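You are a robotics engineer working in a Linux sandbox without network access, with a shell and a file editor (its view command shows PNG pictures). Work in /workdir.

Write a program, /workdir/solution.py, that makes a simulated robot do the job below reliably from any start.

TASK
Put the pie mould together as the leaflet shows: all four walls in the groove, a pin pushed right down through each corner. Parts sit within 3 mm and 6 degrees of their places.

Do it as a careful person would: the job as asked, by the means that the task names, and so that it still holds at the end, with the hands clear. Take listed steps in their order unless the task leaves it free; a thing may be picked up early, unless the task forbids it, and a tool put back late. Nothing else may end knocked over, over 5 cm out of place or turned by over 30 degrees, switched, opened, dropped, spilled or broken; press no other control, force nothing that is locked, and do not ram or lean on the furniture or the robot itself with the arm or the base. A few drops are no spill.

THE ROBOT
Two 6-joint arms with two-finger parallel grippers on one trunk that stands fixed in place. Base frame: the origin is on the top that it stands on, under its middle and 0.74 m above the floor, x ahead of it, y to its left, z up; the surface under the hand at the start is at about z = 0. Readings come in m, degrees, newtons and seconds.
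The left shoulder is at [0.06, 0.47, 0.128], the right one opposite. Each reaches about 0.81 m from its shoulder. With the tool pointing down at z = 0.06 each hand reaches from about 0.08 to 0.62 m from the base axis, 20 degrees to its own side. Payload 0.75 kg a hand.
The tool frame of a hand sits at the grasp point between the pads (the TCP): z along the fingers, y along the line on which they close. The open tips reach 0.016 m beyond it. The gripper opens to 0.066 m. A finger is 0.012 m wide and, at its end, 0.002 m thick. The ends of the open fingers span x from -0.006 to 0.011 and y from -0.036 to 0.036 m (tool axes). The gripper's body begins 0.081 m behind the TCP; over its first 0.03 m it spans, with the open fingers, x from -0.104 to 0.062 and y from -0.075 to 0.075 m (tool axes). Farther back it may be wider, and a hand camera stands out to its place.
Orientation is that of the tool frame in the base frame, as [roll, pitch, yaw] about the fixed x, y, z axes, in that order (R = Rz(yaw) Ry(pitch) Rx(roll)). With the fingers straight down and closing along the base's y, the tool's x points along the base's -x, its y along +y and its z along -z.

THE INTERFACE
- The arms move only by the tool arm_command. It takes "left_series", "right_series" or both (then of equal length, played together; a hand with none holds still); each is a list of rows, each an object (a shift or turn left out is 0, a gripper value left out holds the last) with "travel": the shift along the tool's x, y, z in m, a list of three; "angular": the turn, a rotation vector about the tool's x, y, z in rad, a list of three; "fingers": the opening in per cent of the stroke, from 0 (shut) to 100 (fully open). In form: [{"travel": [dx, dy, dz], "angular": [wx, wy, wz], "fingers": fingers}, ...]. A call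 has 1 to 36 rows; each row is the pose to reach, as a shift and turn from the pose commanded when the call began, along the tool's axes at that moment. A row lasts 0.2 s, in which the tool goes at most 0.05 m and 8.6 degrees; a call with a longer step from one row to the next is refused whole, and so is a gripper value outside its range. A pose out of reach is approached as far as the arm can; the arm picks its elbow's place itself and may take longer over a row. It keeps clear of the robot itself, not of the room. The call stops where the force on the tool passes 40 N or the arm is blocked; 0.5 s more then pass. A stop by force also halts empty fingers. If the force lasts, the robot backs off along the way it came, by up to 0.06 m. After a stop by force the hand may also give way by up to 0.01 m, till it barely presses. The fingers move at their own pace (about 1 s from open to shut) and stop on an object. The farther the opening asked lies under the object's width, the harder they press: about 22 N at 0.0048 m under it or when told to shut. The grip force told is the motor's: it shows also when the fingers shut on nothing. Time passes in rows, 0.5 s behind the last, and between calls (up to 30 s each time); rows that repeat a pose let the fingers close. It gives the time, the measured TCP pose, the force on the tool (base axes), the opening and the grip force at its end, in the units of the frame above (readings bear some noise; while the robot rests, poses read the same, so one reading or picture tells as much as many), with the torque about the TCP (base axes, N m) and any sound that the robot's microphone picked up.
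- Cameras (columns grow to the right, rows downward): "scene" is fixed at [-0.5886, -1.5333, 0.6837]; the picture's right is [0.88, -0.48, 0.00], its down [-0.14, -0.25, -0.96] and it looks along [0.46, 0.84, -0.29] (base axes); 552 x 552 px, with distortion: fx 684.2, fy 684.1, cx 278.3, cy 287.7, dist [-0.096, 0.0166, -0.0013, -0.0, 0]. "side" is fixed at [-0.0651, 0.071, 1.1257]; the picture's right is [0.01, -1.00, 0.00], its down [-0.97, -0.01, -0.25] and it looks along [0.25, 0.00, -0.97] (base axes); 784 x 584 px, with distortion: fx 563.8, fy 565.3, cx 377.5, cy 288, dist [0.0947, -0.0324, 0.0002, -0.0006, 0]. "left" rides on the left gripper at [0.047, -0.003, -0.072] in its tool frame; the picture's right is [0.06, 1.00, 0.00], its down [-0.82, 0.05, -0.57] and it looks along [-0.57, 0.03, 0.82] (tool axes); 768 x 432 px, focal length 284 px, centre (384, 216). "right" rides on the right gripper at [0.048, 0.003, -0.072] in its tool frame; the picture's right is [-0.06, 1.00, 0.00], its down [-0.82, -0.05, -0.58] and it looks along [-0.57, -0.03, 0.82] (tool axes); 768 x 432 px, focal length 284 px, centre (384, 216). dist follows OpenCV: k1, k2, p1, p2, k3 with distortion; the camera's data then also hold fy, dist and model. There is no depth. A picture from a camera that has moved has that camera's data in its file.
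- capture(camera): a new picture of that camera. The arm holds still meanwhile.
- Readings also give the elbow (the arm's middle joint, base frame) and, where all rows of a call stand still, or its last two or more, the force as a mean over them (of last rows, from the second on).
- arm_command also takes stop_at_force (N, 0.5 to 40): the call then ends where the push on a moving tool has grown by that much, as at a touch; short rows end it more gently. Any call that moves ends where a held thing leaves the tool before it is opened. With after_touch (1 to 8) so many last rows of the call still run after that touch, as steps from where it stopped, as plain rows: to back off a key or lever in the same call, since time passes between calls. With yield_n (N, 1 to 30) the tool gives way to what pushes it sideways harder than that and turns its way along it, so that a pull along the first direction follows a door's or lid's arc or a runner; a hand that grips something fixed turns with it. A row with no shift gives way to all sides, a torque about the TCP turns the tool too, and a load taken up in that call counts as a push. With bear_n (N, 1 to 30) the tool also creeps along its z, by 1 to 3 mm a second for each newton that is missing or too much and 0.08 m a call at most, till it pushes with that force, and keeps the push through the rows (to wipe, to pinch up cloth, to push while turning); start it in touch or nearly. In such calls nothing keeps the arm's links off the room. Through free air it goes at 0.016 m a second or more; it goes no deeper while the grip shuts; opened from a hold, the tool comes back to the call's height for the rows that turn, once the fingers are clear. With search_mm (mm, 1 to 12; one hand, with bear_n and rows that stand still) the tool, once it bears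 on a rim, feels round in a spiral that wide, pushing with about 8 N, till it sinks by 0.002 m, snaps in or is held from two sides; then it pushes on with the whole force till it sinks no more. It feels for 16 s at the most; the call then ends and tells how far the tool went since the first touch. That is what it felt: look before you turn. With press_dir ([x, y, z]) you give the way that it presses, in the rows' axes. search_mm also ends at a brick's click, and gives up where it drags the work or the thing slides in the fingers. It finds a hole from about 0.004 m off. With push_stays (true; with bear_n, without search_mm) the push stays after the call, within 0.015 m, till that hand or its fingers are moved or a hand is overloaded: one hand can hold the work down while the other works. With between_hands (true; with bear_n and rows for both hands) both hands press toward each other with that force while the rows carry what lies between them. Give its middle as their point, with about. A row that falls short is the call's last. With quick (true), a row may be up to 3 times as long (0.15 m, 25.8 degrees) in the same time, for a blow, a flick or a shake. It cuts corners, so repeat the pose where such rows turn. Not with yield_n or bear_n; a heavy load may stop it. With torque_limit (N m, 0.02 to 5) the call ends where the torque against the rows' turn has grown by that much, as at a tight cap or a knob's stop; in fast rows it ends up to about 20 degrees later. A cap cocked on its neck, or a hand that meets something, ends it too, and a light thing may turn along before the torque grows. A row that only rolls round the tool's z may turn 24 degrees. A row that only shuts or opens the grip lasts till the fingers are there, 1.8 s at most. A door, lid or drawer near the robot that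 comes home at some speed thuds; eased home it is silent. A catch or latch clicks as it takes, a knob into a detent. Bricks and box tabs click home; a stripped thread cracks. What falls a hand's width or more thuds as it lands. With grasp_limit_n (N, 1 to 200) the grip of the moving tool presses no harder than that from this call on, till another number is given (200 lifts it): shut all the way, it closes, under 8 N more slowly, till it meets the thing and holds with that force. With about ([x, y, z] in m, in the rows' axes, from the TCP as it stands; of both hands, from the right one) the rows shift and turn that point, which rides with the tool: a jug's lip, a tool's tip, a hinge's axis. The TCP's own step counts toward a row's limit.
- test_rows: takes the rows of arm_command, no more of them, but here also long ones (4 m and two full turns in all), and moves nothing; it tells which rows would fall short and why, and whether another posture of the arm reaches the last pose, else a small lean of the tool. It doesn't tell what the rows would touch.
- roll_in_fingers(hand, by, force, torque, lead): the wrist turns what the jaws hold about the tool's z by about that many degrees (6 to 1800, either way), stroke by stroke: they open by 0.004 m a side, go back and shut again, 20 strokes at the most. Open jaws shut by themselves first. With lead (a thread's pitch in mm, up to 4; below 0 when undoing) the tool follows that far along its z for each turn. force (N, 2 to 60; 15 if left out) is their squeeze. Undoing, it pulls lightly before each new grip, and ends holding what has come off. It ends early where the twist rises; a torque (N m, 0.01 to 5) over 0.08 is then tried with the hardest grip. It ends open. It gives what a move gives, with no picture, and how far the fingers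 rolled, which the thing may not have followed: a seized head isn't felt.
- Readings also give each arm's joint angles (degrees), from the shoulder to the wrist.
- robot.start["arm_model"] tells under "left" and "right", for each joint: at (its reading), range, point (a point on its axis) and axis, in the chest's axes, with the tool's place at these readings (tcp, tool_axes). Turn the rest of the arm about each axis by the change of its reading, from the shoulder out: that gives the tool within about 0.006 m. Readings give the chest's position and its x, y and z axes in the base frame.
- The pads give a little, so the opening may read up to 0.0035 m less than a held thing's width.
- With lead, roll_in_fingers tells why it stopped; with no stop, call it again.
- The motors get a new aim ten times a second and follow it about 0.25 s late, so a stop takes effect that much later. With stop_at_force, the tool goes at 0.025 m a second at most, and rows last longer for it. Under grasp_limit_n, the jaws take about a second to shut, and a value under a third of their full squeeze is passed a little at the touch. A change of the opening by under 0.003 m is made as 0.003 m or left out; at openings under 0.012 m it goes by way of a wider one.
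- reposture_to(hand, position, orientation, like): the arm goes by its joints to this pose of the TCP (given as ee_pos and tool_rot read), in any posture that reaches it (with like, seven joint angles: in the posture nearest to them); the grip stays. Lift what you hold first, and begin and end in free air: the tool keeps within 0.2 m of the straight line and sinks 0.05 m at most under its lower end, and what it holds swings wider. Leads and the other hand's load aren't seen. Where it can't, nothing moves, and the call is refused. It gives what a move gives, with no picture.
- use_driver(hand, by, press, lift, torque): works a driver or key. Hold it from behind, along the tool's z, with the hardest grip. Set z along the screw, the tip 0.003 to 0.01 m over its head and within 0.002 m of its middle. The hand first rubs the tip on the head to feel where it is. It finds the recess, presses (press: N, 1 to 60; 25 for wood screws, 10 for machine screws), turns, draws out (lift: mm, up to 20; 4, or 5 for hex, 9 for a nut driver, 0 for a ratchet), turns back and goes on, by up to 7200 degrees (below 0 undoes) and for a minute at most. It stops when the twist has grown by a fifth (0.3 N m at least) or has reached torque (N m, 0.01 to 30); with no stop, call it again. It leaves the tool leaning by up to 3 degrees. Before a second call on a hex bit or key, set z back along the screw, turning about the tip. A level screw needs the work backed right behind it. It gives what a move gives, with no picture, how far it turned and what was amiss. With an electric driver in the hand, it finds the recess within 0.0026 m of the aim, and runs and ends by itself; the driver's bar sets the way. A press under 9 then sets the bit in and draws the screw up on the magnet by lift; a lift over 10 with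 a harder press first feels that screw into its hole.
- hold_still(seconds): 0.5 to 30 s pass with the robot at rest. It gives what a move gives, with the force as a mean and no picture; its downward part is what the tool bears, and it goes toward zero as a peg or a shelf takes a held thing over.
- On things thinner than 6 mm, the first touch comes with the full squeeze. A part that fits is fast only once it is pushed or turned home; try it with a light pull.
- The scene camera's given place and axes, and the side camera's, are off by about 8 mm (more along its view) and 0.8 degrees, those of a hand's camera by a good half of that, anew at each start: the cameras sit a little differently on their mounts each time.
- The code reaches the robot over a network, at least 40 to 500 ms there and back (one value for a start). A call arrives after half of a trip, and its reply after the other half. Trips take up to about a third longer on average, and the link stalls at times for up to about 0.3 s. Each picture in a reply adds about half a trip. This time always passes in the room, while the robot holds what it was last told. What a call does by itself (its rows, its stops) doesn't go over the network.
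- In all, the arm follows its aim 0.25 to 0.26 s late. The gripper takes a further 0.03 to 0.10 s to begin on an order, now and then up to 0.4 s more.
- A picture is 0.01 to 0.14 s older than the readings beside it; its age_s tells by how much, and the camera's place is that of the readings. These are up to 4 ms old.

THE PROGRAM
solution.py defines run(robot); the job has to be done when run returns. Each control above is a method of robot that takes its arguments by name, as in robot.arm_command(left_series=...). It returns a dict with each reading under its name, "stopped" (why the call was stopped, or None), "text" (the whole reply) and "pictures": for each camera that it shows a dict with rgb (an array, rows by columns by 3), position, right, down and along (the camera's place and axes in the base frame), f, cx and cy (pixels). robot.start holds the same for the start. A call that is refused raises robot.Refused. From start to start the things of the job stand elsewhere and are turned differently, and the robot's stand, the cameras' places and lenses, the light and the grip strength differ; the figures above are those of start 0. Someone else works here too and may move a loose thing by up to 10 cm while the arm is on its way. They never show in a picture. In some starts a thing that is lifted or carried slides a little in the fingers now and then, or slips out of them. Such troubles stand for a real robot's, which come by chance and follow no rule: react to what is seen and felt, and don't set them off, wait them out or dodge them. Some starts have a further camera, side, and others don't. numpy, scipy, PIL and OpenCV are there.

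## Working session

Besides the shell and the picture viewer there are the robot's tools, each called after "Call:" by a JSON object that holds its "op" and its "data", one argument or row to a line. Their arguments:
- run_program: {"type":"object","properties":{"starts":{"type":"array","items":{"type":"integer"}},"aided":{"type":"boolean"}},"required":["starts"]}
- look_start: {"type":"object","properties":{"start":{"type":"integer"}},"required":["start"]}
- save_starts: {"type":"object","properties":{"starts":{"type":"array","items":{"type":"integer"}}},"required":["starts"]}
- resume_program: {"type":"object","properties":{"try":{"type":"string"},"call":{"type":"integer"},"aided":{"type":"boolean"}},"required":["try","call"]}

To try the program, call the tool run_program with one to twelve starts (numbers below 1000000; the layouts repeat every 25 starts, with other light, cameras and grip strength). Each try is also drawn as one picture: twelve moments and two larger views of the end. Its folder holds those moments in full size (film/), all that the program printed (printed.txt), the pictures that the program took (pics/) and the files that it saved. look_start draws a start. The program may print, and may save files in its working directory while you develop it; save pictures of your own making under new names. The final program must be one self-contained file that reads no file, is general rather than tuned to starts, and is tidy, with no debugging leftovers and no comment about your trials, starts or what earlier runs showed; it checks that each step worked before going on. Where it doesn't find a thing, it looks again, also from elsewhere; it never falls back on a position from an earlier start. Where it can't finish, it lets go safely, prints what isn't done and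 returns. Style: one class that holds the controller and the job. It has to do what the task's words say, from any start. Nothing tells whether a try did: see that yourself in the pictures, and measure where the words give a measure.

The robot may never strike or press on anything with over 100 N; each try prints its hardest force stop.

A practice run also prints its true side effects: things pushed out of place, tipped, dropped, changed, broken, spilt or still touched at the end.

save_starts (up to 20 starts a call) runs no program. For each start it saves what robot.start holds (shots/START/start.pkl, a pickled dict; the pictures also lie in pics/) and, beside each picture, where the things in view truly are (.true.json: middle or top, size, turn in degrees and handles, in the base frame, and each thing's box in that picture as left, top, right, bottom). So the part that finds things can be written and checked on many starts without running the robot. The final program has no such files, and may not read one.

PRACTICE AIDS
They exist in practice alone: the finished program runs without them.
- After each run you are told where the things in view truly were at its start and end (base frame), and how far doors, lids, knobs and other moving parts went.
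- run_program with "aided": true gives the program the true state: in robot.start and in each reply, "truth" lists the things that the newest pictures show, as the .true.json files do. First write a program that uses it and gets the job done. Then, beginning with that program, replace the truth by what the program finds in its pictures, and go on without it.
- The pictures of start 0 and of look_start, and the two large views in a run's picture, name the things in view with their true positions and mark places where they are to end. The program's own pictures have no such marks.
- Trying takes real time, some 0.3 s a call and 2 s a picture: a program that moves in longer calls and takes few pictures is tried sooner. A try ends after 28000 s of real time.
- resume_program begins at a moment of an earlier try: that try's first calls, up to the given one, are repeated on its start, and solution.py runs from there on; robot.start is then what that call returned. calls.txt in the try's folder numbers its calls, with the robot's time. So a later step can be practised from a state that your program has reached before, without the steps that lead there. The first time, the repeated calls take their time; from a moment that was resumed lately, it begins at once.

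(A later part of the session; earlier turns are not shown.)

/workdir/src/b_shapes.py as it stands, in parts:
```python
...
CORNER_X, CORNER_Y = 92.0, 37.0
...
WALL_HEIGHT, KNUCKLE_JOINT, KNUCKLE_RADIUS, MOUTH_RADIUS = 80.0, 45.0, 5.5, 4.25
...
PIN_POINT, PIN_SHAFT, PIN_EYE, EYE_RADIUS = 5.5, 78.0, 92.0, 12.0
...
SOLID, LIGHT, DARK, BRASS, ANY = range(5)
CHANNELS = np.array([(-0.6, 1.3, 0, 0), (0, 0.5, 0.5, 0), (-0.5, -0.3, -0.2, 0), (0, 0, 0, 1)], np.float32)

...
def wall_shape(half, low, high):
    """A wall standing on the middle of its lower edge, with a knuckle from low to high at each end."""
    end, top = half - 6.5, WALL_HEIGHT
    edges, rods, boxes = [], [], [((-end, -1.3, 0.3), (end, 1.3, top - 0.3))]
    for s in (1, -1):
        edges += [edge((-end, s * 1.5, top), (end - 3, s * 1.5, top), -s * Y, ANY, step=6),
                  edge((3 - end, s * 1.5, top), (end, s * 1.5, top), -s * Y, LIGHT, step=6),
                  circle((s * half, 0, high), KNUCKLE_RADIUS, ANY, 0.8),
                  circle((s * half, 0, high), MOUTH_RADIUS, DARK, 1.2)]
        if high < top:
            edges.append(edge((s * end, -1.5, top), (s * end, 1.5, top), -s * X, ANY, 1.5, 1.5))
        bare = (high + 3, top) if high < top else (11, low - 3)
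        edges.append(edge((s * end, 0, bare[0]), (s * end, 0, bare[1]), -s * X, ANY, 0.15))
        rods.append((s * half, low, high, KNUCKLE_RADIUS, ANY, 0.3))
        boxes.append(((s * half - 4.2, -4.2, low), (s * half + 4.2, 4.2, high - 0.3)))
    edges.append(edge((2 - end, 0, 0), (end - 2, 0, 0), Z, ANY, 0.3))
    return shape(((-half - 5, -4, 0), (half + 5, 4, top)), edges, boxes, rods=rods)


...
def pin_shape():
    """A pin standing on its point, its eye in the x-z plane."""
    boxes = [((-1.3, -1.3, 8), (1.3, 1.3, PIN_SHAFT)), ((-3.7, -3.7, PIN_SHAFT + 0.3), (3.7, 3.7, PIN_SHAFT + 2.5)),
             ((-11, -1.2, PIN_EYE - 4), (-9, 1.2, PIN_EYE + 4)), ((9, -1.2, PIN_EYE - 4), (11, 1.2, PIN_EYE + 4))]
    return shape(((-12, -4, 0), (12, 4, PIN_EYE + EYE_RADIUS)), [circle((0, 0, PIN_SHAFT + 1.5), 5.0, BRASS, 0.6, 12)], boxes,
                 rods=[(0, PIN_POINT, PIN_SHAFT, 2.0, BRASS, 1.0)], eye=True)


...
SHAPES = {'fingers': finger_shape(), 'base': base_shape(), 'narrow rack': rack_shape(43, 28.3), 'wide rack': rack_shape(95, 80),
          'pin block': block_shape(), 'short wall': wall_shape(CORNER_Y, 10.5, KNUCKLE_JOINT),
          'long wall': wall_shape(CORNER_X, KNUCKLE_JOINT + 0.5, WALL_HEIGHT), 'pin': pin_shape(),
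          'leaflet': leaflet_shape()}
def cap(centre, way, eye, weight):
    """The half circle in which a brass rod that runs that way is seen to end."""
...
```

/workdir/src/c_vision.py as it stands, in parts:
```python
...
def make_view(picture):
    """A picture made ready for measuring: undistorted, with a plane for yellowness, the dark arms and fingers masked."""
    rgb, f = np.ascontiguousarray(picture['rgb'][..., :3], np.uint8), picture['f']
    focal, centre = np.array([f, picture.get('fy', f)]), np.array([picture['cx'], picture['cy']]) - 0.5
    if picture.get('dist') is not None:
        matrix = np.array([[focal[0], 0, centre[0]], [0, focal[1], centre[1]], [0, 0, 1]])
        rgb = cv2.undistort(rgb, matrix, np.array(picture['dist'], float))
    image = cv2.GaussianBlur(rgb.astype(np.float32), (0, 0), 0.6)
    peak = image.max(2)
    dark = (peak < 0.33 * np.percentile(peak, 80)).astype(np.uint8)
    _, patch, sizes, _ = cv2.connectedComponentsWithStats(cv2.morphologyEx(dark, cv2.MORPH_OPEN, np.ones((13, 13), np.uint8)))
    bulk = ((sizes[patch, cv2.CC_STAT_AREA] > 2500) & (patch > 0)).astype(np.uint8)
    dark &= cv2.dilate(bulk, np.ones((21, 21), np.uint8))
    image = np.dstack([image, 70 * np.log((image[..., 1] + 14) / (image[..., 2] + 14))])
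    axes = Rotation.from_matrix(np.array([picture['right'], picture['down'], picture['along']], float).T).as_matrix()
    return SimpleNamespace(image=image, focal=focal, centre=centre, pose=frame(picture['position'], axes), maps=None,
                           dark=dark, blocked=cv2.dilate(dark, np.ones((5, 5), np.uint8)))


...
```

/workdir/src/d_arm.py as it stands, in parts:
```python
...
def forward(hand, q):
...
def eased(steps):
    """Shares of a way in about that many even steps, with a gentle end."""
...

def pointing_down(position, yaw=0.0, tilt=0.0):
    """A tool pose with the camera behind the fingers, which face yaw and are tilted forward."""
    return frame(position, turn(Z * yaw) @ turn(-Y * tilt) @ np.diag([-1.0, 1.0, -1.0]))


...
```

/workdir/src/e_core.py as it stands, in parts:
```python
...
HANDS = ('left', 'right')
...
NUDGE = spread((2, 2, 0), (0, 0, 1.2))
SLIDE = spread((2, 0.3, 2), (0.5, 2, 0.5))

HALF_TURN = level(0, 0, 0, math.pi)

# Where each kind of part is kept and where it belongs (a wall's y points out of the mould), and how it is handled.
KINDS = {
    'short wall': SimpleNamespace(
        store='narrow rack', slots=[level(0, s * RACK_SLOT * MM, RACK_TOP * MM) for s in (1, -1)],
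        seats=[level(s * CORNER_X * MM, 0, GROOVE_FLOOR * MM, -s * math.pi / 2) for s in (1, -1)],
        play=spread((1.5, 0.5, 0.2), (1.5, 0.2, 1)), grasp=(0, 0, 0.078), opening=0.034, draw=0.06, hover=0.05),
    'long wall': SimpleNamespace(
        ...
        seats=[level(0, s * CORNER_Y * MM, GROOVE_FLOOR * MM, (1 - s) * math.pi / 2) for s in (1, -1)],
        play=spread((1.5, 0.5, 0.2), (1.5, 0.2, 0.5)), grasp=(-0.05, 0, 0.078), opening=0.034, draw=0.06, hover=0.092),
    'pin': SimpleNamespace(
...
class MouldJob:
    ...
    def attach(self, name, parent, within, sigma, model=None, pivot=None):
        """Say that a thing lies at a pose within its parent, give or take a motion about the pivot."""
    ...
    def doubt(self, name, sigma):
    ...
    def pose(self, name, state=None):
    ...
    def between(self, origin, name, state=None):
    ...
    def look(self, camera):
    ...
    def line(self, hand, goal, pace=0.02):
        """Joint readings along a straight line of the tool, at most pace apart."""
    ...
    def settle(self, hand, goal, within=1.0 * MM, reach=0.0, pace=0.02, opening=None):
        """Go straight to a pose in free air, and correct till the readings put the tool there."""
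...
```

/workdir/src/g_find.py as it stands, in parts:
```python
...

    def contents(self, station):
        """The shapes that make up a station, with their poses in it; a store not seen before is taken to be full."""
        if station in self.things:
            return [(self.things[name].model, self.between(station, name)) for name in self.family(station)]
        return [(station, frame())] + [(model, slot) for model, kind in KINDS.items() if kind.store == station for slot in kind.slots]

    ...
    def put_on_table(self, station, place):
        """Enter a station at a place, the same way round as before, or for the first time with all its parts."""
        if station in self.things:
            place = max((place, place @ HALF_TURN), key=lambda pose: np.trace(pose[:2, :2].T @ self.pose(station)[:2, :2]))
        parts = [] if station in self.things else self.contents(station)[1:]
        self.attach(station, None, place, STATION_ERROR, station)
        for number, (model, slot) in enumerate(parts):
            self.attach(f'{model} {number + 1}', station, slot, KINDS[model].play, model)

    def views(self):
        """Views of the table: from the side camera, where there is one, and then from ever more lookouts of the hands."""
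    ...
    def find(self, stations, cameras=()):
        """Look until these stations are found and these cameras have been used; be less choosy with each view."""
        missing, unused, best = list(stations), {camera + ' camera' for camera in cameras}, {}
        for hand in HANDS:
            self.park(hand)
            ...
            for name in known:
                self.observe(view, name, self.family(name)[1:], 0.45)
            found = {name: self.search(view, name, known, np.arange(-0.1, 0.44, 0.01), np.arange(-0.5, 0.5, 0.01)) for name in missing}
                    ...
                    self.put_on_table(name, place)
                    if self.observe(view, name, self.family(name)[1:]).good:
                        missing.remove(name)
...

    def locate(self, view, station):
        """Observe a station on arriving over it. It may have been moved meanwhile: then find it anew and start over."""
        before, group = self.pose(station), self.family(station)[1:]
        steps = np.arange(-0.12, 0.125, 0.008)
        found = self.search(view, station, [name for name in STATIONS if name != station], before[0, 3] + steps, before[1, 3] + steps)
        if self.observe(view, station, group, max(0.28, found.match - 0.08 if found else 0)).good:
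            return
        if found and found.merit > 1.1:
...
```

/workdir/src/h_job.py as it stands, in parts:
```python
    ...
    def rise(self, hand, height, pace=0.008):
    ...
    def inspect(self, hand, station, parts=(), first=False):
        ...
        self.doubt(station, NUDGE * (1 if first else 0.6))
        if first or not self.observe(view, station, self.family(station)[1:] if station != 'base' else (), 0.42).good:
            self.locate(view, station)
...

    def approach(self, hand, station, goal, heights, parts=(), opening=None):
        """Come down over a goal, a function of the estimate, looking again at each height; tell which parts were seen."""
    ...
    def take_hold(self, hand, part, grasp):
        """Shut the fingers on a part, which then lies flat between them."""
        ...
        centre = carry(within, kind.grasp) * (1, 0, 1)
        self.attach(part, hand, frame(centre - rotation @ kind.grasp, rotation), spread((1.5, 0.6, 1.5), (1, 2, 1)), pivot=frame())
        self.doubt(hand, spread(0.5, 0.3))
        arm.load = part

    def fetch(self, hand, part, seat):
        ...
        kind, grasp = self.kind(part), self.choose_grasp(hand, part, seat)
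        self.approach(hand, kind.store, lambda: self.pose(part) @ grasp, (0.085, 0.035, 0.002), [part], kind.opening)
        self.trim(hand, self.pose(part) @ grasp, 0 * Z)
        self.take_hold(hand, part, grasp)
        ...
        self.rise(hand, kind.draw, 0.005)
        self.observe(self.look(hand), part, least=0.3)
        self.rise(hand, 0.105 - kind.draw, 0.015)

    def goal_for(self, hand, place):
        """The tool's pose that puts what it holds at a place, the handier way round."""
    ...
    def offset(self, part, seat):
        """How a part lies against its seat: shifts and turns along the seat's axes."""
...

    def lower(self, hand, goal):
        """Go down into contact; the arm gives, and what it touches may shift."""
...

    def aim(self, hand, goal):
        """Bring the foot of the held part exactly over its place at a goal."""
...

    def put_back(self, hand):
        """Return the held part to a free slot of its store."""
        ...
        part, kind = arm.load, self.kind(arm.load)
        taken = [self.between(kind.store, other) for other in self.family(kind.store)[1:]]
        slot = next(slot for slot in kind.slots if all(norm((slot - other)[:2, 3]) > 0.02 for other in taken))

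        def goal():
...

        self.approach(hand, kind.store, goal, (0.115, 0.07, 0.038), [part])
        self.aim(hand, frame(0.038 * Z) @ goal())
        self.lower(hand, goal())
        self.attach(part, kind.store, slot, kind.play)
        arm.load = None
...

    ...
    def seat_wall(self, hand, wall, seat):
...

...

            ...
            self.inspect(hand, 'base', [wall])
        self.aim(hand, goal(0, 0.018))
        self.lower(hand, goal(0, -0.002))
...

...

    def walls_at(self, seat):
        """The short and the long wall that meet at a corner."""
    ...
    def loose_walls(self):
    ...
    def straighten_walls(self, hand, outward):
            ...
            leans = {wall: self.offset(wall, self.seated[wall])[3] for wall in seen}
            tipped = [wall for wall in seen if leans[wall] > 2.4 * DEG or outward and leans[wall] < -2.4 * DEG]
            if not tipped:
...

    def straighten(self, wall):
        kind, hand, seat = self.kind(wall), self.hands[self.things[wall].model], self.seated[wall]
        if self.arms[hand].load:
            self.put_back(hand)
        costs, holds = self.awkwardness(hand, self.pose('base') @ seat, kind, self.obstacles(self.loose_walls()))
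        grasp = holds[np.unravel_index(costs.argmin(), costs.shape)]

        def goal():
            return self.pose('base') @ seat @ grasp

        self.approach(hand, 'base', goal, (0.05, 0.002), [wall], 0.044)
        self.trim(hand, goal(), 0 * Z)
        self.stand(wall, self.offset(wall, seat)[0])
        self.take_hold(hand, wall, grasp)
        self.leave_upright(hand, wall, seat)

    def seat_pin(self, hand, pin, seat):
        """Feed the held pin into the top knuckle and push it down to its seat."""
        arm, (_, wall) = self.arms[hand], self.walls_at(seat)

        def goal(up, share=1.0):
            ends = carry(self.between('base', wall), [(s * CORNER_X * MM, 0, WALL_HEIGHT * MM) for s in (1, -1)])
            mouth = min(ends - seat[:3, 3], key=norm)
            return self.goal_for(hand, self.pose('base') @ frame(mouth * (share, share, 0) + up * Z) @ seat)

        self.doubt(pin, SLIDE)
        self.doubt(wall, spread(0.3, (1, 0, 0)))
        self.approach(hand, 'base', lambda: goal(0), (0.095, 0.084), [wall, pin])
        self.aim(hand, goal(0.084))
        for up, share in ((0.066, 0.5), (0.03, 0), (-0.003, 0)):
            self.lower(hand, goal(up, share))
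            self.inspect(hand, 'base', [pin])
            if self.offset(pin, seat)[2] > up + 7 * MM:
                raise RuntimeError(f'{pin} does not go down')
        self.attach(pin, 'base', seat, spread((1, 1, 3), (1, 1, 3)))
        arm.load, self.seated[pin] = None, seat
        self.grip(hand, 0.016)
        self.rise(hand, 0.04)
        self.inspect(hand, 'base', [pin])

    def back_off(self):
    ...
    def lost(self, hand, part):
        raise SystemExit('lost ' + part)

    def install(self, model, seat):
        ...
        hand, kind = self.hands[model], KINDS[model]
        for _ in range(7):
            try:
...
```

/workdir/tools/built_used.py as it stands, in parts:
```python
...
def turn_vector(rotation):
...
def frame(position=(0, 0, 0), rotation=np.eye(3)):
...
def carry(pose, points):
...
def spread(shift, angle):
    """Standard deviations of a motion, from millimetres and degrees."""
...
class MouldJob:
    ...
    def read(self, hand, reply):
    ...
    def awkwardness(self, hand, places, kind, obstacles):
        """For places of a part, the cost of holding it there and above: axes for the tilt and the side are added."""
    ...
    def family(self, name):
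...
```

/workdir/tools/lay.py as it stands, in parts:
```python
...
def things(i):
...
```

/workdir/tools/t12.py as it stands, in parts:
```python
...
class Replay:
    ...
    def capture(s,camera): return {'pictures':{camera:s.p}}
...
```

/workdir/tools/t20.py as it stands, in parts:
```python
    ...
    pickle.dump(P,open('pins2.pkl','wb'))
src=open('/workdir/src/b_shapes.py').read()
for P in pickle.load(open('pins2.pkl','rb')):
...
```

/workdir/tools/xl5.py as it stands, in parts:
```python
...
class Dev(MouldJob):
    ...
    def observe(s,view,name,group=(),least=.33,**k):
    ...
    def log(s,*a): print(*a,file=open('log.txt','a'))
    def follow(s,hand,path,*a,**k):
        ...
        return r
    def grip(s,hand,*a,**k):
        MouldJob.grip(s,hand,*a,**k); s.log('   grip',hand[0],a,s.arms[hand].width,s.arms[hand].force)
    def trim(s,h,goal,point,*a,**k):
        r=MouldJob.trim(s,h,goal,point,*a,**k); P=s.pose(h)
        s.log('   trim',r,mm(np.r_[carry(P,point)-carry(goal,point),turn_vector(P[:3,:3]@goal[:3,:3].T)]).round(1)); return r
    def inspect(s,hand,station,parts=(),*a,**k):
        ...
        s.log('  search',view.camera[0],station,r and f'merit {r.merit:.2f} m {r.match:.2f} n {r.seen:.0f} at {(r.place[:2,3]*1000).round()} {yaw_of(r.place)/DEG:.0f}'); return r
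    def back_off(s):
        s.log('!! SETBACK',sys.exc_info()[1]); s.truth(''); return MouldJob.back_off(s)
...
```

View /tmp/m.png

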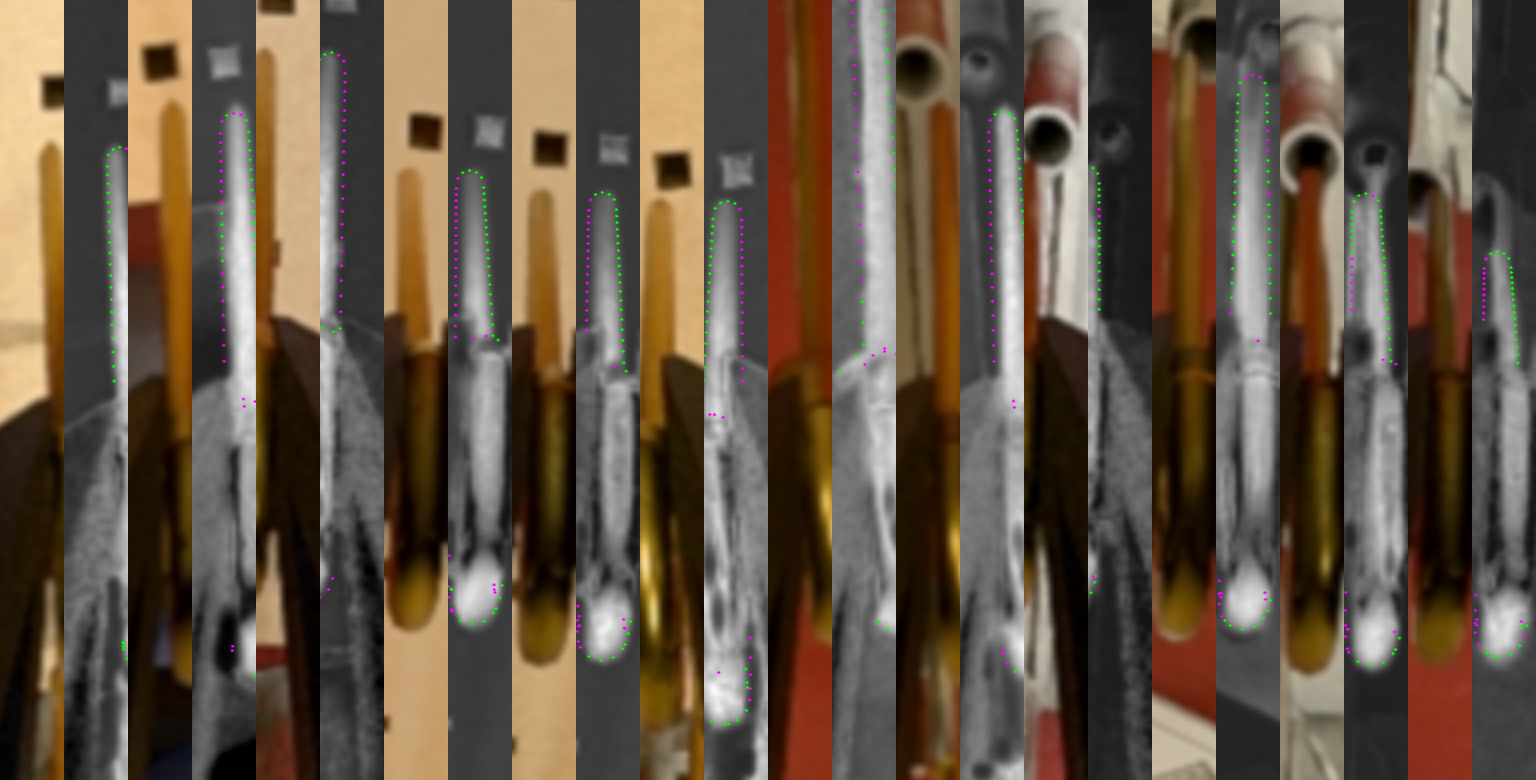

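```bash
cd /workdir; python - <<'E'
p='src/b_shapes.py'; s=open(p).read()
s=s.replace("(0, 0, 0, 1)], np.float32)","(0.3, 0.6, -1.2, 0.5)], np.float32)")
s=s.replace("""            for s in (1, -1):
                angle = math.atan2(span[1], span[0]) + s * math.acos(min(1, (EYE_RADIUS - 2) / norm(span)))
                out = np.array([math.cos(angle), 0, math.sin(angle)])
                rows.append(cap(PIN_EYE * Z + (EYE_RADIUS - 2) * out, out, eye, 1.0))
""","""            angle = math.atan2(span[1], span[0]) + math.copysign(math.acos(min(1, (EYE_RADIUS - 2) / norm(span))), span[0])
            out = np.array([math.cos(angle), 0, math.sin(angle)])
            rows.append(cap(PIN_EYE * Z + (EYE_RADIUS - 2) * out, out, eye, 1.0))
""")
open(p,'w').write(s)
p='src/c_vision.py'; s=open(p).read()
s=s.replace("""    image = np.dstack([image, 70 * np.log((image[..., 1] + 14) / (image[..., 2] + 14))])
""","""    image = np.dstack([image, 70 * np.log((image[..., 1] + 14) / (image[..., 2] + 14))])
    dark &= 1 - cv2.dilate((image[..., 3] > 95).astype(np.uint8), np.ones((11, 11), np.uint8))
""")
s=s.replace("                           dark=dark, blocked=","                           blocked=")
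open(p,'w').write(s)
E
grep -n "\.dark" src/*.py; cd tools; python t20.py "((1.9,2),(1.9,4),(1.75,3))"
```

```text
1.9 2 0 med [-0.7  -1.   -0.3   0.52] sd [0.2  0.7  0.38 0.04] minm 0.44 z [-3.3 -2.4 -1.9 -0.5 -0.4  0.3]
1.9 2 -0.009 med [ 0.   -0.2   0.    0.51] sd [0.26 1.22 0.45 0.05] minm 0.42 z [-2.7 -2.3 -1.4  0.6  1.   3.9]
1.9 2 0.006 med [-1.2  -1.7  -0.4   0.52] sd [0.24 2.07 0.59 0.04] minm 0.45 z [-9.3 -7.9 -3.9 -1.1 -1.  -0.2]
1.9 4 0 med [-0.8  -1.   -0.3   0.53] sd [0.21 0.7  0.4  0.04] minm 0.45 z [-3.4 -2.4 -1.9 -0.5 -0.4  0.2]
1.9 4 -0.009 med [-0.1  -0.3   0.    0.53] sd [0.25 1.21 0.43 0.05] minm 0.43 z [-2.7 -2.3 -1.4  0.6  0.8  3.9]
1.9 4 0.006 med [-1.2  -1.7  -0.5   0.54] sd [0.24 0.67 0.42 0.04] minm 0.46 z [-3.9 -2.5 -2.3 -1.1 -1.  -0.3]
1.75 3 0 med [-0.6  -0.9  -0.2   0.58] sd [0.25 0.71 0.39 0.04] minm 0.48 z [-3.1 -2.4 -1.9 -0.5 -0.2  0.3]
1.75 3 -0.009 med [ 0.   -0.2   0.1   0.57] sd [0.3  1.2  0.43 0.05] minm 0.48 z [-2.3 -2.2 -1.4  0.6  1.   4. ]
1.75 3 0.006 med [-1.1  -1.5  -0.4   0.58] sd [0.23 0.65 0.39 0.04] minm 0.49 z [-3.5 -2.4 -2.2 -0.9 -0.8 -0.1]
1.9 2 0 med [-0.9  -1.4   0.3   0.47] sd [0.48 1.03 1.32 0.07] minm 0.31 z [-5.5 -2.7 -2.7 -0.7 -0.5  0. ]
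1.9 2 -0.009 med [-0.1  -0.3   0.2   0.45] sd [0.48 1.08 1.16 0.07] minm 0.3 z [-4.2 -1.8 -1.6  0.5  0.7  1.2]
1.9 2 0.006 med [-1.5  -1.9  -0.1   0.48] sd [0.52 3.28 1.61 0.07] minm 0.33 z [-15.  -11.1  -5.8  -1.4  -1.1  -0.7]
1.9 4 0 med [-1.   -1.4   0.2   0.48] sd [0.57 1.02 1.34 0.07] minm 0.36 z [-5.6 -2.8 -2.4 -0.8 -0.6 -0.1]
1.9 4 -0.009 med [-0.1  -0.5   0.4   0.48] sd [0.51 1.04 1.55 0.06] minm 0.34 z [-4.4 -1.7 -1.6  0.2  0.6  1. ]
1.9 4 0.006 med [-1.7 -2.2  0.   0.5] sd [0.54 3.78 1.64 0.07] minm 0.35 z [-15.5 -15.1  -5.8  -1.5  -1.2  -0.8]
1.75 3 0 med [-0.7  -1.1  -0.1   0.53] sd [0.45 1.12 1.04 0.08] minm 0.34 z [-5.2 -3.9 -1.9 -0.7 -0.6  0.6]
1.75 3 -0.009 med [ 0.1  -0.2   0.3   0.53] sd [0.56 1.05 1.15 0.07] minm 0.34 z [-4.2 -1.5 -1.1  0.5  0.5  1.6]
1.75 3 0.006 med [-1.4  -2.    0.    0.52] sd [0.53 3.43 1.64 0.08] minm 0.35 z [-15.2 -11.9  -5.5  -1.   -1.   -0.1]
```

```bash
cd /workdir; python - <<'E'
def sub(p,*pairs):
    s=open(p).read()
    for a,b in pairs:
        if isinstance(a,tuple): i=s.index(a[0]); j=s.index(a[1],i); s=s[:i]+b+s[j:]
        else: assert a in s,a; s=s.replace(a,b)
    open(p,'w').write(s)
open('tools/sub.py','w').write('''def sub(p,*pairs):
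    p='/workdir/'+p; s=open(p).read()
    for a,b in pairs:
        if isinstance(a,tuple): i=s.index(a[0]); j=s.index(a[1],i); s=s[:i]+b+s[j:]
        else: assert a in s,a; s=s.replace(a,b)
    open(p,'w').write(s)
''')
sub('src/b_shapes.py',('PIN_SHAFT, 2.0, BRASS','PIN_SHAFT, 1.75, BRASS'),('out, out, eye, 1.0','out, out, eye, 3.0'))
sub('src/e_core.py',('SLIDE = spread((2, 0.3, 2), (0.5, 2, 0.5))','SLIDE = spread((1.8, 0.2, 6), (0.3, 4, 0.3))'),
 ('grasp=(0, 0, 0.078)','grasp=(0, 0, 0.072)'),('grasp=(-0.05, 0, 0.078)','grasp=(-0.05, 0, 0.072)'),
 (('    def trim(','    def grip('),'''    def wrist_steps(self, hand, point):
        """The wrist's joint steps (columns) that shift a point of the tool frame along x and y, and turn the tool about z."""
        q, now = self.arms[hand].q, self.pose(hand)
        moved = [now @ inv(forward(hand, q)) @ forward(hand, q + step) for step in np.eye(6)[3:] * 1e-4]
        return np.vstack([np.zeros((3, 3)), inv(np.array([plan_error(pose, now, point) for pose in moved]).T / 1e-4)])

    def trim(self, hand, goal, point):
        """Bring a point of the tool frame over its place at a goal by the wrist alone, which sticks and slips."""
        for tolerance in np.linspace(0.45, 1.6, 14) * MM:
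            error = plan_error(self.pose(hand), goal, point)
            if norm(error) < tolerance:
                break
            change = self.wrist_steps(hand, point) @ -error
            self.follow(hand, [self.arms[hand].q + share * change for share in eased(0)])

'''))
sub('src/d_arm.py',('def pointing_down(','''def plan_error(pose, goal, point):
    """How a pose differs from a goal as seen from above: the shift of a point of it, and 50 mm for each radian."""
    return np.r_[(carry(pose, point) - carry(goal, point))[:2], 0.05 * turn_vector(pose[:3, :3] @ goal[:3, :3].T)[2]]


def pointing_down('''))
sub('src/g_find.py',
 ('self.observe(view, name, self.family(name)[1:], 0.45)','self.observe(view, name, self.stock(name), 0.45)'),
 ('self.observe(view, name, self.family(name)[1:]).good','self.observe(view, name, self.stock(name)).good'),
 ('    def contents(','''    def stock(self, station):
        """The parts that are fitted together with a station; walls on the base may lean, and are measured apart."""
        return [] if station == 'base' else self.family(station)[1:]

    def contents('''),
 ('self.pose(station), self.family(station)[1:]','self.pose(station), self.stock(station)'),
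 ("        if self.observe(view, station, group, max(0.28, found.match - 0.08 if found else 0)).good:\n",
  "        rival = found.match - 0.08 if found and found.merit > 1.15 and norm((found.place - before)[:2, 3]) > 0.015 else 0\n        if self.observe(view, station, group, max(0.28, rival)).good:\n"))
sub('src/h_job.py',
 ("self.family(station)[1:] if station != 'base' else (), 0.42","self.stock(station), 0.42"),
 ("spread((1.5, 0.6, 1.5), (1, 2, 1)), pivot=frame())","spread((1.5, 0.6, 1.5), (1, 2, 1)),\n                    pivot=frame(rotation=rotation))"),
 ("""        self.approach(hand, kind.store, lambda: self.pose(part) @ grasp, (0.085, 0.035, 0.002), [part], kind.opening)
""","""        if not self.approach(hand, kind.store, lambda: self.pose(part) @ grasp, (0.085, 0.035, 0.002), [part], kind.opening):
            raise RuntimeError(f'{part} is not in its place in the {kind.store}')
"""),
 ("        self.observe(self.look(hand), part, least=0.3)\n","        self.doubt(part, SLIDE)\n        self.observe(self.look(hand), part, least=0.3)\n"),
 (('    def lower(','    def aim('),'''    def lower(self, hand, goal, stir=0.0):
        """Go down into contact, stirring the foot of the held part round by so much; the arm gives, and the part may shift."""
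        load = self.arms[hand].load
        path = np.array(self.line(hand, goal, 0.0025))
        if stir:
            shares = np.linspace(0, 1, 31)[1:, None]
            angles, radii = shares * 10 * math.pi, stir * np.minimum(1, np.minimum(0.4 + 2 * shares, 6 - 6 * shares))
            circling = radii * np.c_[np.cos(angles), np.sin(angles), 0 * angles] @ self.wrist_steps(hand, self.between(hand, load)[:3, 3]).T
            path = self.arms[hand].q + shares * (path[-1] - self.arms[hand].q) + circling
        self.follow(hand, path, free=False)
        self.doubt(hand, spread(0.5, 0.3))
        self.doubt(load, SLIDE * 0.3 + spread((0, 0.3, 0), (0.5, 0, 0.5)))

'''),
 ("""        taken = [self.between(kind.store, other) for other in self.family(kind.store)[1:]]
        slot = next(slot for slot in kind.slots if all(norm((slot - other)[:2, 3]) > 0.02 for other in taken))
""","""        slot = self.things[part].slot
"""),
 ("        self.approach(hand, kind.store, goal, (0.115, 0.07, 0.038), [part])\n","        self.doubt(part, SLIDE)\n        self.approach(hand, kind.store, goal, (0.115, 0.07, 0.038), [part])\n"),
 ("        self.lower(hand, goal())\n","        self.lower(hand, frame(0.01 * Z) @ goal(), STIR)\n        self.lower(hand, goal())\n"),
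 (("        self.aim(hand, goal(0, 0.018))","    def walls_at("),'''        self.aim(hand, goal(0, 0.016))
        self.lower(hand, goal(0, 0.003), STIR)
        self.lower(hand, goal(0, -0.002))
        self.leave_upright(hand, wall, seat)

    def height_off(self, wall, seat):
        """How far the higher end of a wall is above the floor of the groove."""
        error = self.offset(wall, seat)
        return error[2] + abs(error[4]) * SHAPES[self.things[wall].model].bounds[1, 0]

    def leave_upright(self, hand, wall, seat):
        """Bring a wall that is held in the groove right down and upright, and let go in two stages so that it stays so."""
        for attempt in range(4):
            self.inspect(hand, 'base', [wall])
            error, down = self.offset(wall, seat), self.height_off(wall, seat) < 5 * MM
            if not down and attempt > 1:
                raise RuntimeError(f'{wall} does not go down into the groove')
            if down and (abs(error[3]) < 1.0 * DEG or attempt == 3):
                break
            foot = seat @ frame(error[:3] * (1, 1, 0) if down else -2 * MM * Z)
            self.lower(hand, self.goal_for(hand, self.pose('base') @ foot), 0.0 if down else 1.5 * STIR)
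        arm, foot = self.arms[hand], seat @ frame(np.clip(error[:3], -MM, MM))
        above, arm.load = inv(self.pose('base')) @ self.goal_for(hand, self.pose('base') @ foot), None
        self.seated[wall] = seat
        self.stand(wall, error[0])
        self.grip(hand, 0.006)
        self.inspect(hand, 'base')
        self.trim(hand, self.pose('base') @ above, 0 * Z)
        self.grip(hand, 0.02)
        self.rise(hand, 0.05)

    def stand(self, wall, along):
        """Enter a wall as standing in the groove, where it is free to lean."""
        self.attach(wall, 'base', self.seated[wall] @ frame(along * X), spread((1.2, 0.3, 0.15), (3.5, 0.15, 0.2)))

'''),
 (("    def straighten(self","    def back_off("),'''    def straighten(self, wall):
        """Take a tipped wall by its top with the handier hand, preferably a free one, and stand it up."""
        kind, seat, obstacles = self.kind(wall), self.seated[wall], self.obstacles(self.loose_walls())
        options = {hand: self.awkwardness(hand, self.pose('base') @ seat, kind, obstacles) for hand in HANDS}
        hand = min(HANDS, key=lambda hand: options[hand][0].min() + (2 if self.arms[hand].load else 0))
        costs, holds = options[hand]
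        grasp = holds[np.unravel_index(costs.argmin(), costs.shape)]
        if self.arms[hand].load:
            self.put_back(hand)

        def goal():
            return self.pose('base') @ seat @ grasp

        self.approach(hand, 'base', goal, (0.05, 0.002), [wall], 0.044)
        self.trim(hand, goal(), 0 * Z)
        self.stand(wall, self.offset(wall, seat)[0])
        self.take_hold(hand, wall, grasp)
        self.leave_upright(hand, wall, seat)

    def check_upright(self, hand, walls):
        """Look at the base and, anew, at the lean of these walls; a tipped one is a setback."""
        for wall in walls:
            self.stand(wall, self.offset(wall, self.seated[wall])[0])
        for wall in self.inspect(hand, 'base', walls):
            if abs(self.offset(wall, self.seated[wall])[3]) > TIPPED + 0.6 * DEG:
                raise RuntimeError(f'{wall} has tipped')

    def seat_pin(self, hand, pin, seat):
        """Measure the held pin against the base's floor, feed it into the top knuckle and push it down to its seat."""
        arm, (short, long) = self.arms[hand], self.walls_at(seat)
        loose = [wall for wall in (short, long) if wall in self.loose_walls()]
        side = inv(self.pose('base') @ seat) @ self.goal_for(hand, self.pose('base') @ frame(0.05 * Z) @ seat) @ self.between(hand, pin)
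        side = HALF_TURN if side[0, 0] < 0 else frame()

        def goal(shift):
            return self.pose('base') @ frame(shift) @ seat @ side @ self.between(pin, hand)

        def mouth():
            ends = carry(self.between('base', long), [(s * CORNER_X * MM, 0, WALL_HEIGHT * MM) for s in (1, -1)])
            return (min(ends - seat[:3, 3], key=norm) + 0.025 * seat[1, 3] * Y) * (1, 1, 0)

        facing = -(inv(self.pose('base')) @ goal(0 * Z))[0, 0]
        inward = np.array([-0.45 * seat[0, 3] - 0.03 * facing, -0.7 * seat[1, 3], 0])
        self.doubt(pin, SLIDE)
        self.doubt(long, spread(0.3, (1, 0, 0)))
        if pin not in self.approach(hand, 'base', lambda: goal(inward), (0.105,), [pin]):
            self.doubt(pin, SLIDE)
        self.settle(hand, goal(mouth() + 0.095 * Z), 2.5 * MM, pace=0.012)
        self.check_upright(hand, loose)
        self.settle(hand, goal(mouth() + 0.083 * Z), 2.5 * MM, pace=0.006)
        self.inspect(hand, 'base', [long, pin])
        entry = mouth()
        self.aim(hand, goal(entry + 0.083 * Z))
        for up, share in ((0.068, 1.0), (0.05, 0.5), (0.03, 0.0), (-0.004, 0.0)):
            for stir in (0.0, 0.7 * STIR):
                self.lower(hand, goal(entry * share + up * Z), stir)
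                self.check_upright(hand, [wall for wall in loose if wall == short])
                if self.offset(pin, seat)[2] < up + 6.5 * MM:
                    break
            else:
                raise RuntimeError(f'{pin} does not go down')
        self.attach(pin, 'base', seat, spread((1, 1, 3), (1, 1, 3)))
        arm.load, self.seated[pin] = None, seat
        self.grip(hand, 0.016)
        self.rise(hand, 0.04)
        self.inspect(hand, 'base', [pin])

'''),
 ("leans[wall] > 2.4 * DEG or outward and leans[wall] < -2.4 * DEG","leans[wall] > TIPPED or outward and leans[wall] < -TIPPED"),
 ("        raise SystemExit('lost ' + part)\n","        self.attach(part, self.kind(part).store, self.things[part].slot, self.kind(part).play)\n"),
 ("for _ in range(7):","for _ in range(9):"))
sub('src/g_find.py',("            self.attach(f'{model} {number + 1}', station, slot, KINDS[model].play, model)\n","            self.attach(f'{model} {number + 1}', station, slot, KINDS[model].play, model)\n            self.things[f'{model} {number + 1}'].slot = slot\n"))
sub('src/e_core.py',("\nHALF_TURN =","STIR, TIPPED = 2.8 * MM, 2.6 * DEG\n\nHALF_TURN ="))
sub('tools/xl5.py',("s.log('   trim',r,","s.log('   trim',"))
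E
cat > tools/x7.py <<'E'
from xl5 import *
class T(Dev):
    def seat_wall(s,hand,wall,seat):
        kind=s.kind(wall); aside=.009 if kind is KINDS['long wall'] else 0.
        goal=lambda x,y,z: s.goal_for(hand,s.pose('base')@seat@frame((x,y,z)))
        s.doubt(wall,SLIDE); s.approach(hand,'base',lambda:goal(0,aside,0),(kind.hover,(kind.hover+.02)/2,.02),[wall])
        s.follow(hand,s.line(hand,goal(0,0,.018),.0015))
        if wall[-1]=='1':
          for stir in (0,.0028,.004):
            out=[]
            for x,y in ((0,0),(1.5,0),(-1.5,0),(0,1.5),(0,-1.5),(1.5,1.5),(-1.5,-1.5),(0,0)):
                x*=MM;y*=MM
                s.settle(hand,goal(x,y,.017),2.5*MM,pace=.004); s.doubt(wall,SLIDE); s.inspect(hand,'base',[wall]); s.aim(hand,goal(x,y,.016))
                s.lower(hand,goal(x,y,.003),stir); s.lower(hand,goal(x,y,-.002)); s.inspect(hand,'base',[wall])
                c=carry(s.pose(wall),Z*.04); t=min([x for x in s.robot.capture(camera='side')['truth'] if 'wall' in x['name']],key=lambda x:norm(x['centre']-c))
                out.append(f"{t['centre'][2]*1000-44:.0f}/{s.height_off(wall,seat)*1000:.0f}")
                s.rise(hand,.012,.004)
            print(wall,stir,*out)
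        s.rise(hand,.07)
        Dev.seat_wall(s,hand,wall,seat)
        if wall=='long wall 1': raise SystemExit
def run(robot):
    try: T(robot).run()
    except SystemExit: pass
E
printf "import sys; sys.path.insert(0,'/workdir/tools')\nfrom x7 import run\n" > solution.py; cd /tmp && python -c "
import sys; sys.path.insert(0,'/workdir/tools'); import x7"
```

```text
(no output)
```

Call:
{"op": "run_program", "data": {
  "starts": [51,55,52],
  "aided": true
}}

```text
start 51: the program ran to its end; ended at 1168 s after 692 calls; force stops 0; side effects: none; picture: runs/024_start51/film.png
truly, at the start (base frame, m): mould base middle [0.175, 0.012, 0.007], turned 36.0 degrees; short mould wall middle [0.285, -0.249, 0.052], turned -93.0 degrees; long mould wall middle [0.221, 0.307, 0.052], turned -127.0 degrees; short mould wall middle [0.345, -0.252, 0.052], turned -93.0 degrees; long mould wall middle [0.27, 0.271, 0.052], turned -127.0 degrees; corner pin middle [0.1, -0.183, 0.058], turned -106.0 degrees; corner pin middle [0.085, -0.225, 0.058], turned -106.0 degrees; corner pin middle [0.072, -0.268, 0.058], turned -106.0 degrees; corner pin middle [0.058, -0.314, 0.058], turned -106.0 degrees; leaflet middle [0.502, 0.038, 0.133], turned -95.0 degrees; wide rack middle [0.246, 0.289, 0.015], turned -127.0 degrees; narrow rack middle [0.315, -0.25, 0.015], turned -93.0 degrees; pin block middle [0.079, -0.248, 0.018], turned -106.0 degrees
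truly, at the end (base frame, m): mould base middle [0.143, -0.059, 0.007], turned 42.0 degrees; short mould wall middle [0.214, 0.004, 0.044], turned -48.0 degrees; long mould wall middle [0.117, -0.033, 0.049], turned -138.0 degrees; short mould wall middle [0.071, -0.125, 0.044], turned -48.0 degrees; long mould wall middle [0.269, 0.272, 0.052], turned -126.0 degrees; corner pin middle [0.099, -0.19, 0.058], turned -107.0 degrees; corner pin middle [0.083, -0.232, 0.058], turned -107.0 degrees; corner pin middle [0.07, -0.275, 0.058], turned -107.0 degrees; corner pin middle [0.056, -0.321, 0.058], turned -106.0 degrees; pin block middle [0.078, -0.256, 0.018], turned -107.0 degrees; narrow rack middle [0.313, -0.251, 0.015], turned -94.0 degrees; wide rack middle [0.245, 0.29, 0.015], turned -126.0 degrees; leaflet middle [0.502, 0.038, 0.133], turned -95.0 degrees
short wall 1 0 0/0 1/0 8/8 0/-0 0/-0 0/0 0/-0 3/8
short wall 1 0.0028 0/-0 0/0 0/0 0/0 0/0 0/-0 0/-0 0/0
short wall 1 0.004 0/-0 0/-0 0/-0 0/0 0/0 0/-0 0/-0 1/0
long wall 1 0 4/4 5/5 14/13 5/5 12/15 5/5 10/13 0/3
long wall 1 0.0028 0/3 0/4 10/13 0/3 10/14 0/3 0/3 0/3
long wall 1 0.004 0/3 0/3 5/10 0/3 10/13 0/3 0/2 0/3

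start 55: the program ran to its end; ended at 1111 s after 713 calls; force stops 0; side effects: none; picture: runs/024_start55/film.png
truly, at the start (base frame, m): mould base middle [0.191, -0.005, 0.007], turned 34.0 degrees; short mould wall middle [0.007, 0.223, 0.052], turned 77.0 degrees; long mould wall middle [0.25, -0.264, 0.052], turned 100.0 degrees; short mould wall middle [-0.051, 0.237, 0.052], turned 77.0 degrees; long mould wall middle [0.191, -0.274, 0.052], turned 100.0 degrees; corner pin middle [0.32, 0.203, 0.058], turned 105.0 degrees; corner pin middle [0.311, 0.248, 0.058], turned 105.0 degrees; corner pin middle [0.3, 0.291, 0.058], turned 105.0 degrees; corner pin middle [0.288, 0.337, 0.058], turned 105.0 degrees; wide rack middle [0.221, -0.269, 0.015], turned 100.0 degrees; pin block middle [0.304, 0.27, 0.018], turned 105.0 degrees; narrow rack middle [-0.022, 0.23, 0.015], turned 77.0 degrees
truly, at the end (base frame, m): mould base middle [0.18, 0.037, 0.007], turned 38.0 degrees; short mould wall middle [0.105, -0.023, 0.044], turned 128.0 degrees; long mould wall middle [0.25, -0.264, 0.052], turned 100.0 degrees; short mould wall middle [0.255, 0.096, 0.044], turned 128.0 degrees; long mould wall middle [0.158, 0.066, 0.044], turned 39.0 degrees; corner pin middle [0.32, 0.203, 0.058], turned 105.0 degrees; corner pin middle [0.311, 0.248, 0.058], turned 105.0 degrees; corner pin middle [0.3, 0.291, 0.058], turned 105.0 degrees; corner pin middle [0.288, 0.337, 0.058], turned 105.0 degrees; narrow rack middle [-0.021, 0.23, 0.015], turned 77.0 degrees; leaflet middle [-0.167, -0.091, 0.133], turned 92.0 degrees; pin block middle [0.304, 0.27, 0.018], turned 105.0 degrees; wide rack middle [0.221, -0.269, 0.015], turned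 100.0 degrees
short wall 1 0 0/1 0/1 0/1 0/0 10/10 0/1 0/1 0/1
short wall 1 0.0028 0/1 0/0 0/1 0/0 0/0 0/0 0/0 0/1
short wall 1 0.004 8/11 0/1 1/2 0/1 1/2 1/1 0/1 0/1
long wall 1 0 0/1 5/10 0/0 0/0 5/9 5/10 0/1 5/10
long wall 1 0.0028 0/1 0/1 0/1 0/1 0/1 0/1 1/1 0/1
long wall 1 0.004 0/1 0/0 0/1 0/1 0/1 0/1 0/1 0/1

start 52: the program ran to its end; ended at 1182 s after 712 calls; force stops 0; side effects: none; picture: runs/024_start52/film.png
truly, at the start (base frame, m): mould base middle [0.244, -0.044, 0.007], turned 47.0 degrees; short mould wall middle [0.206, -0.215, 0.052], turned -91.0 degrees; long mould wall middle [0.195, 0.281, 0.052], turned -74.0 degrees; short mould wall middle [0.266, -0.216, 0.052], turned -91.0 degrees; long mould wall middle [0.253, 0.297, 0.052], turned -74.0 degrees; corner pin middle [0.011, -0.099, 0.058], turned -80.0 degrees; corner pin middle [0.016, -0.144, 0.058], turned -80.0 degrees; corner pin middle [0.024, -0.188, 0.058], turned -80.0 degrees; corner pin middle [0.032, -0.235, 0.058], turned -80.0 degrees; leaflet middle [0.504, -0.111, 0.133], turned -92.0 degrees; narrow rack middle [0.236, -0.215, 0.015], turned -91.0 degrees; wide rack middle [0.224, 0.289, 0.015], turned -74.0 degrees; pin block middle [0.021, -0.167, 0.018], turned -80.0 degrees
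truly, at the end (base frame, m): mould base middle [0.181, -0.076, 0.007], turned 46.0 degrees; short mould wall middle [0.247, -0.007, 0.044], turned -44.0 degrees; long mould wall middle [0.15, -0.046, 0.044], turned -134.0 degrees; short mould wall middle [0.115, -0.146, 0.044], turned -44.0 degrees; long mould wall middle [0.252, 0.297, 0.052], turned -74.0 degrees; corner pin middle [0.011, -0.099, 0.058], turned -80.0 degrees; corner pin middle [0.016, -0.144, 0.058], turned -80.0 degrees; corner pin middle [0.024, -0.188, 0.058], turned -80.0 degrees; corner pin middle [0.032, -0.235, 0.058], turned -80.0 degrees; narrow rack middle [0.234, -0.216, 0.015], turned -91.0 degrees; pin block middle [0.021, -0.167, 0.018], turned -80.0 degrees; leaflet middle [0.504, -0.111, 0.133], turned -92.0 degrees; wide rack middle [0.223, 0.289, 0.015], turned -74.0 degrees
short wall 1 0 0/0 0/0 0/0 10/10 0/-0 1/1 9/10 10/10
short wall 1 0.0028 0/0 0/0 0/0 10/10 0/-0 9/10 0/-0 0/0
short wall 1 0.004 0/0 0/0 10/10 0/-0 0/-0 0/-0 0/-0 0/-0
long wall 1 0 0/2 0/2 5/5 5/3 10/12 4/4 10/13 0/3
long wall 1 0.0028 0/3 0/3 5/10 0/3 0/3 0/3 4/8 1/3
long wall 1 0.004 2/3 5/9 5/5 5/5 5/4 5/4 10/13 0/3
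```

```bash
cd /workdir; ls; wc -l src/*
```

```text
pics
runs
shots
solution.py
src
start0
tools
view
   57 src/a_geom.py
  158 src/b_shapes.py
  207 src/c_vision.py
   86 src/d_arm.py
  229 src/e_core.py
   92 src/f_plan.py
   95 src/g_find.py
  327 src/h_job.py
 1251 total
```

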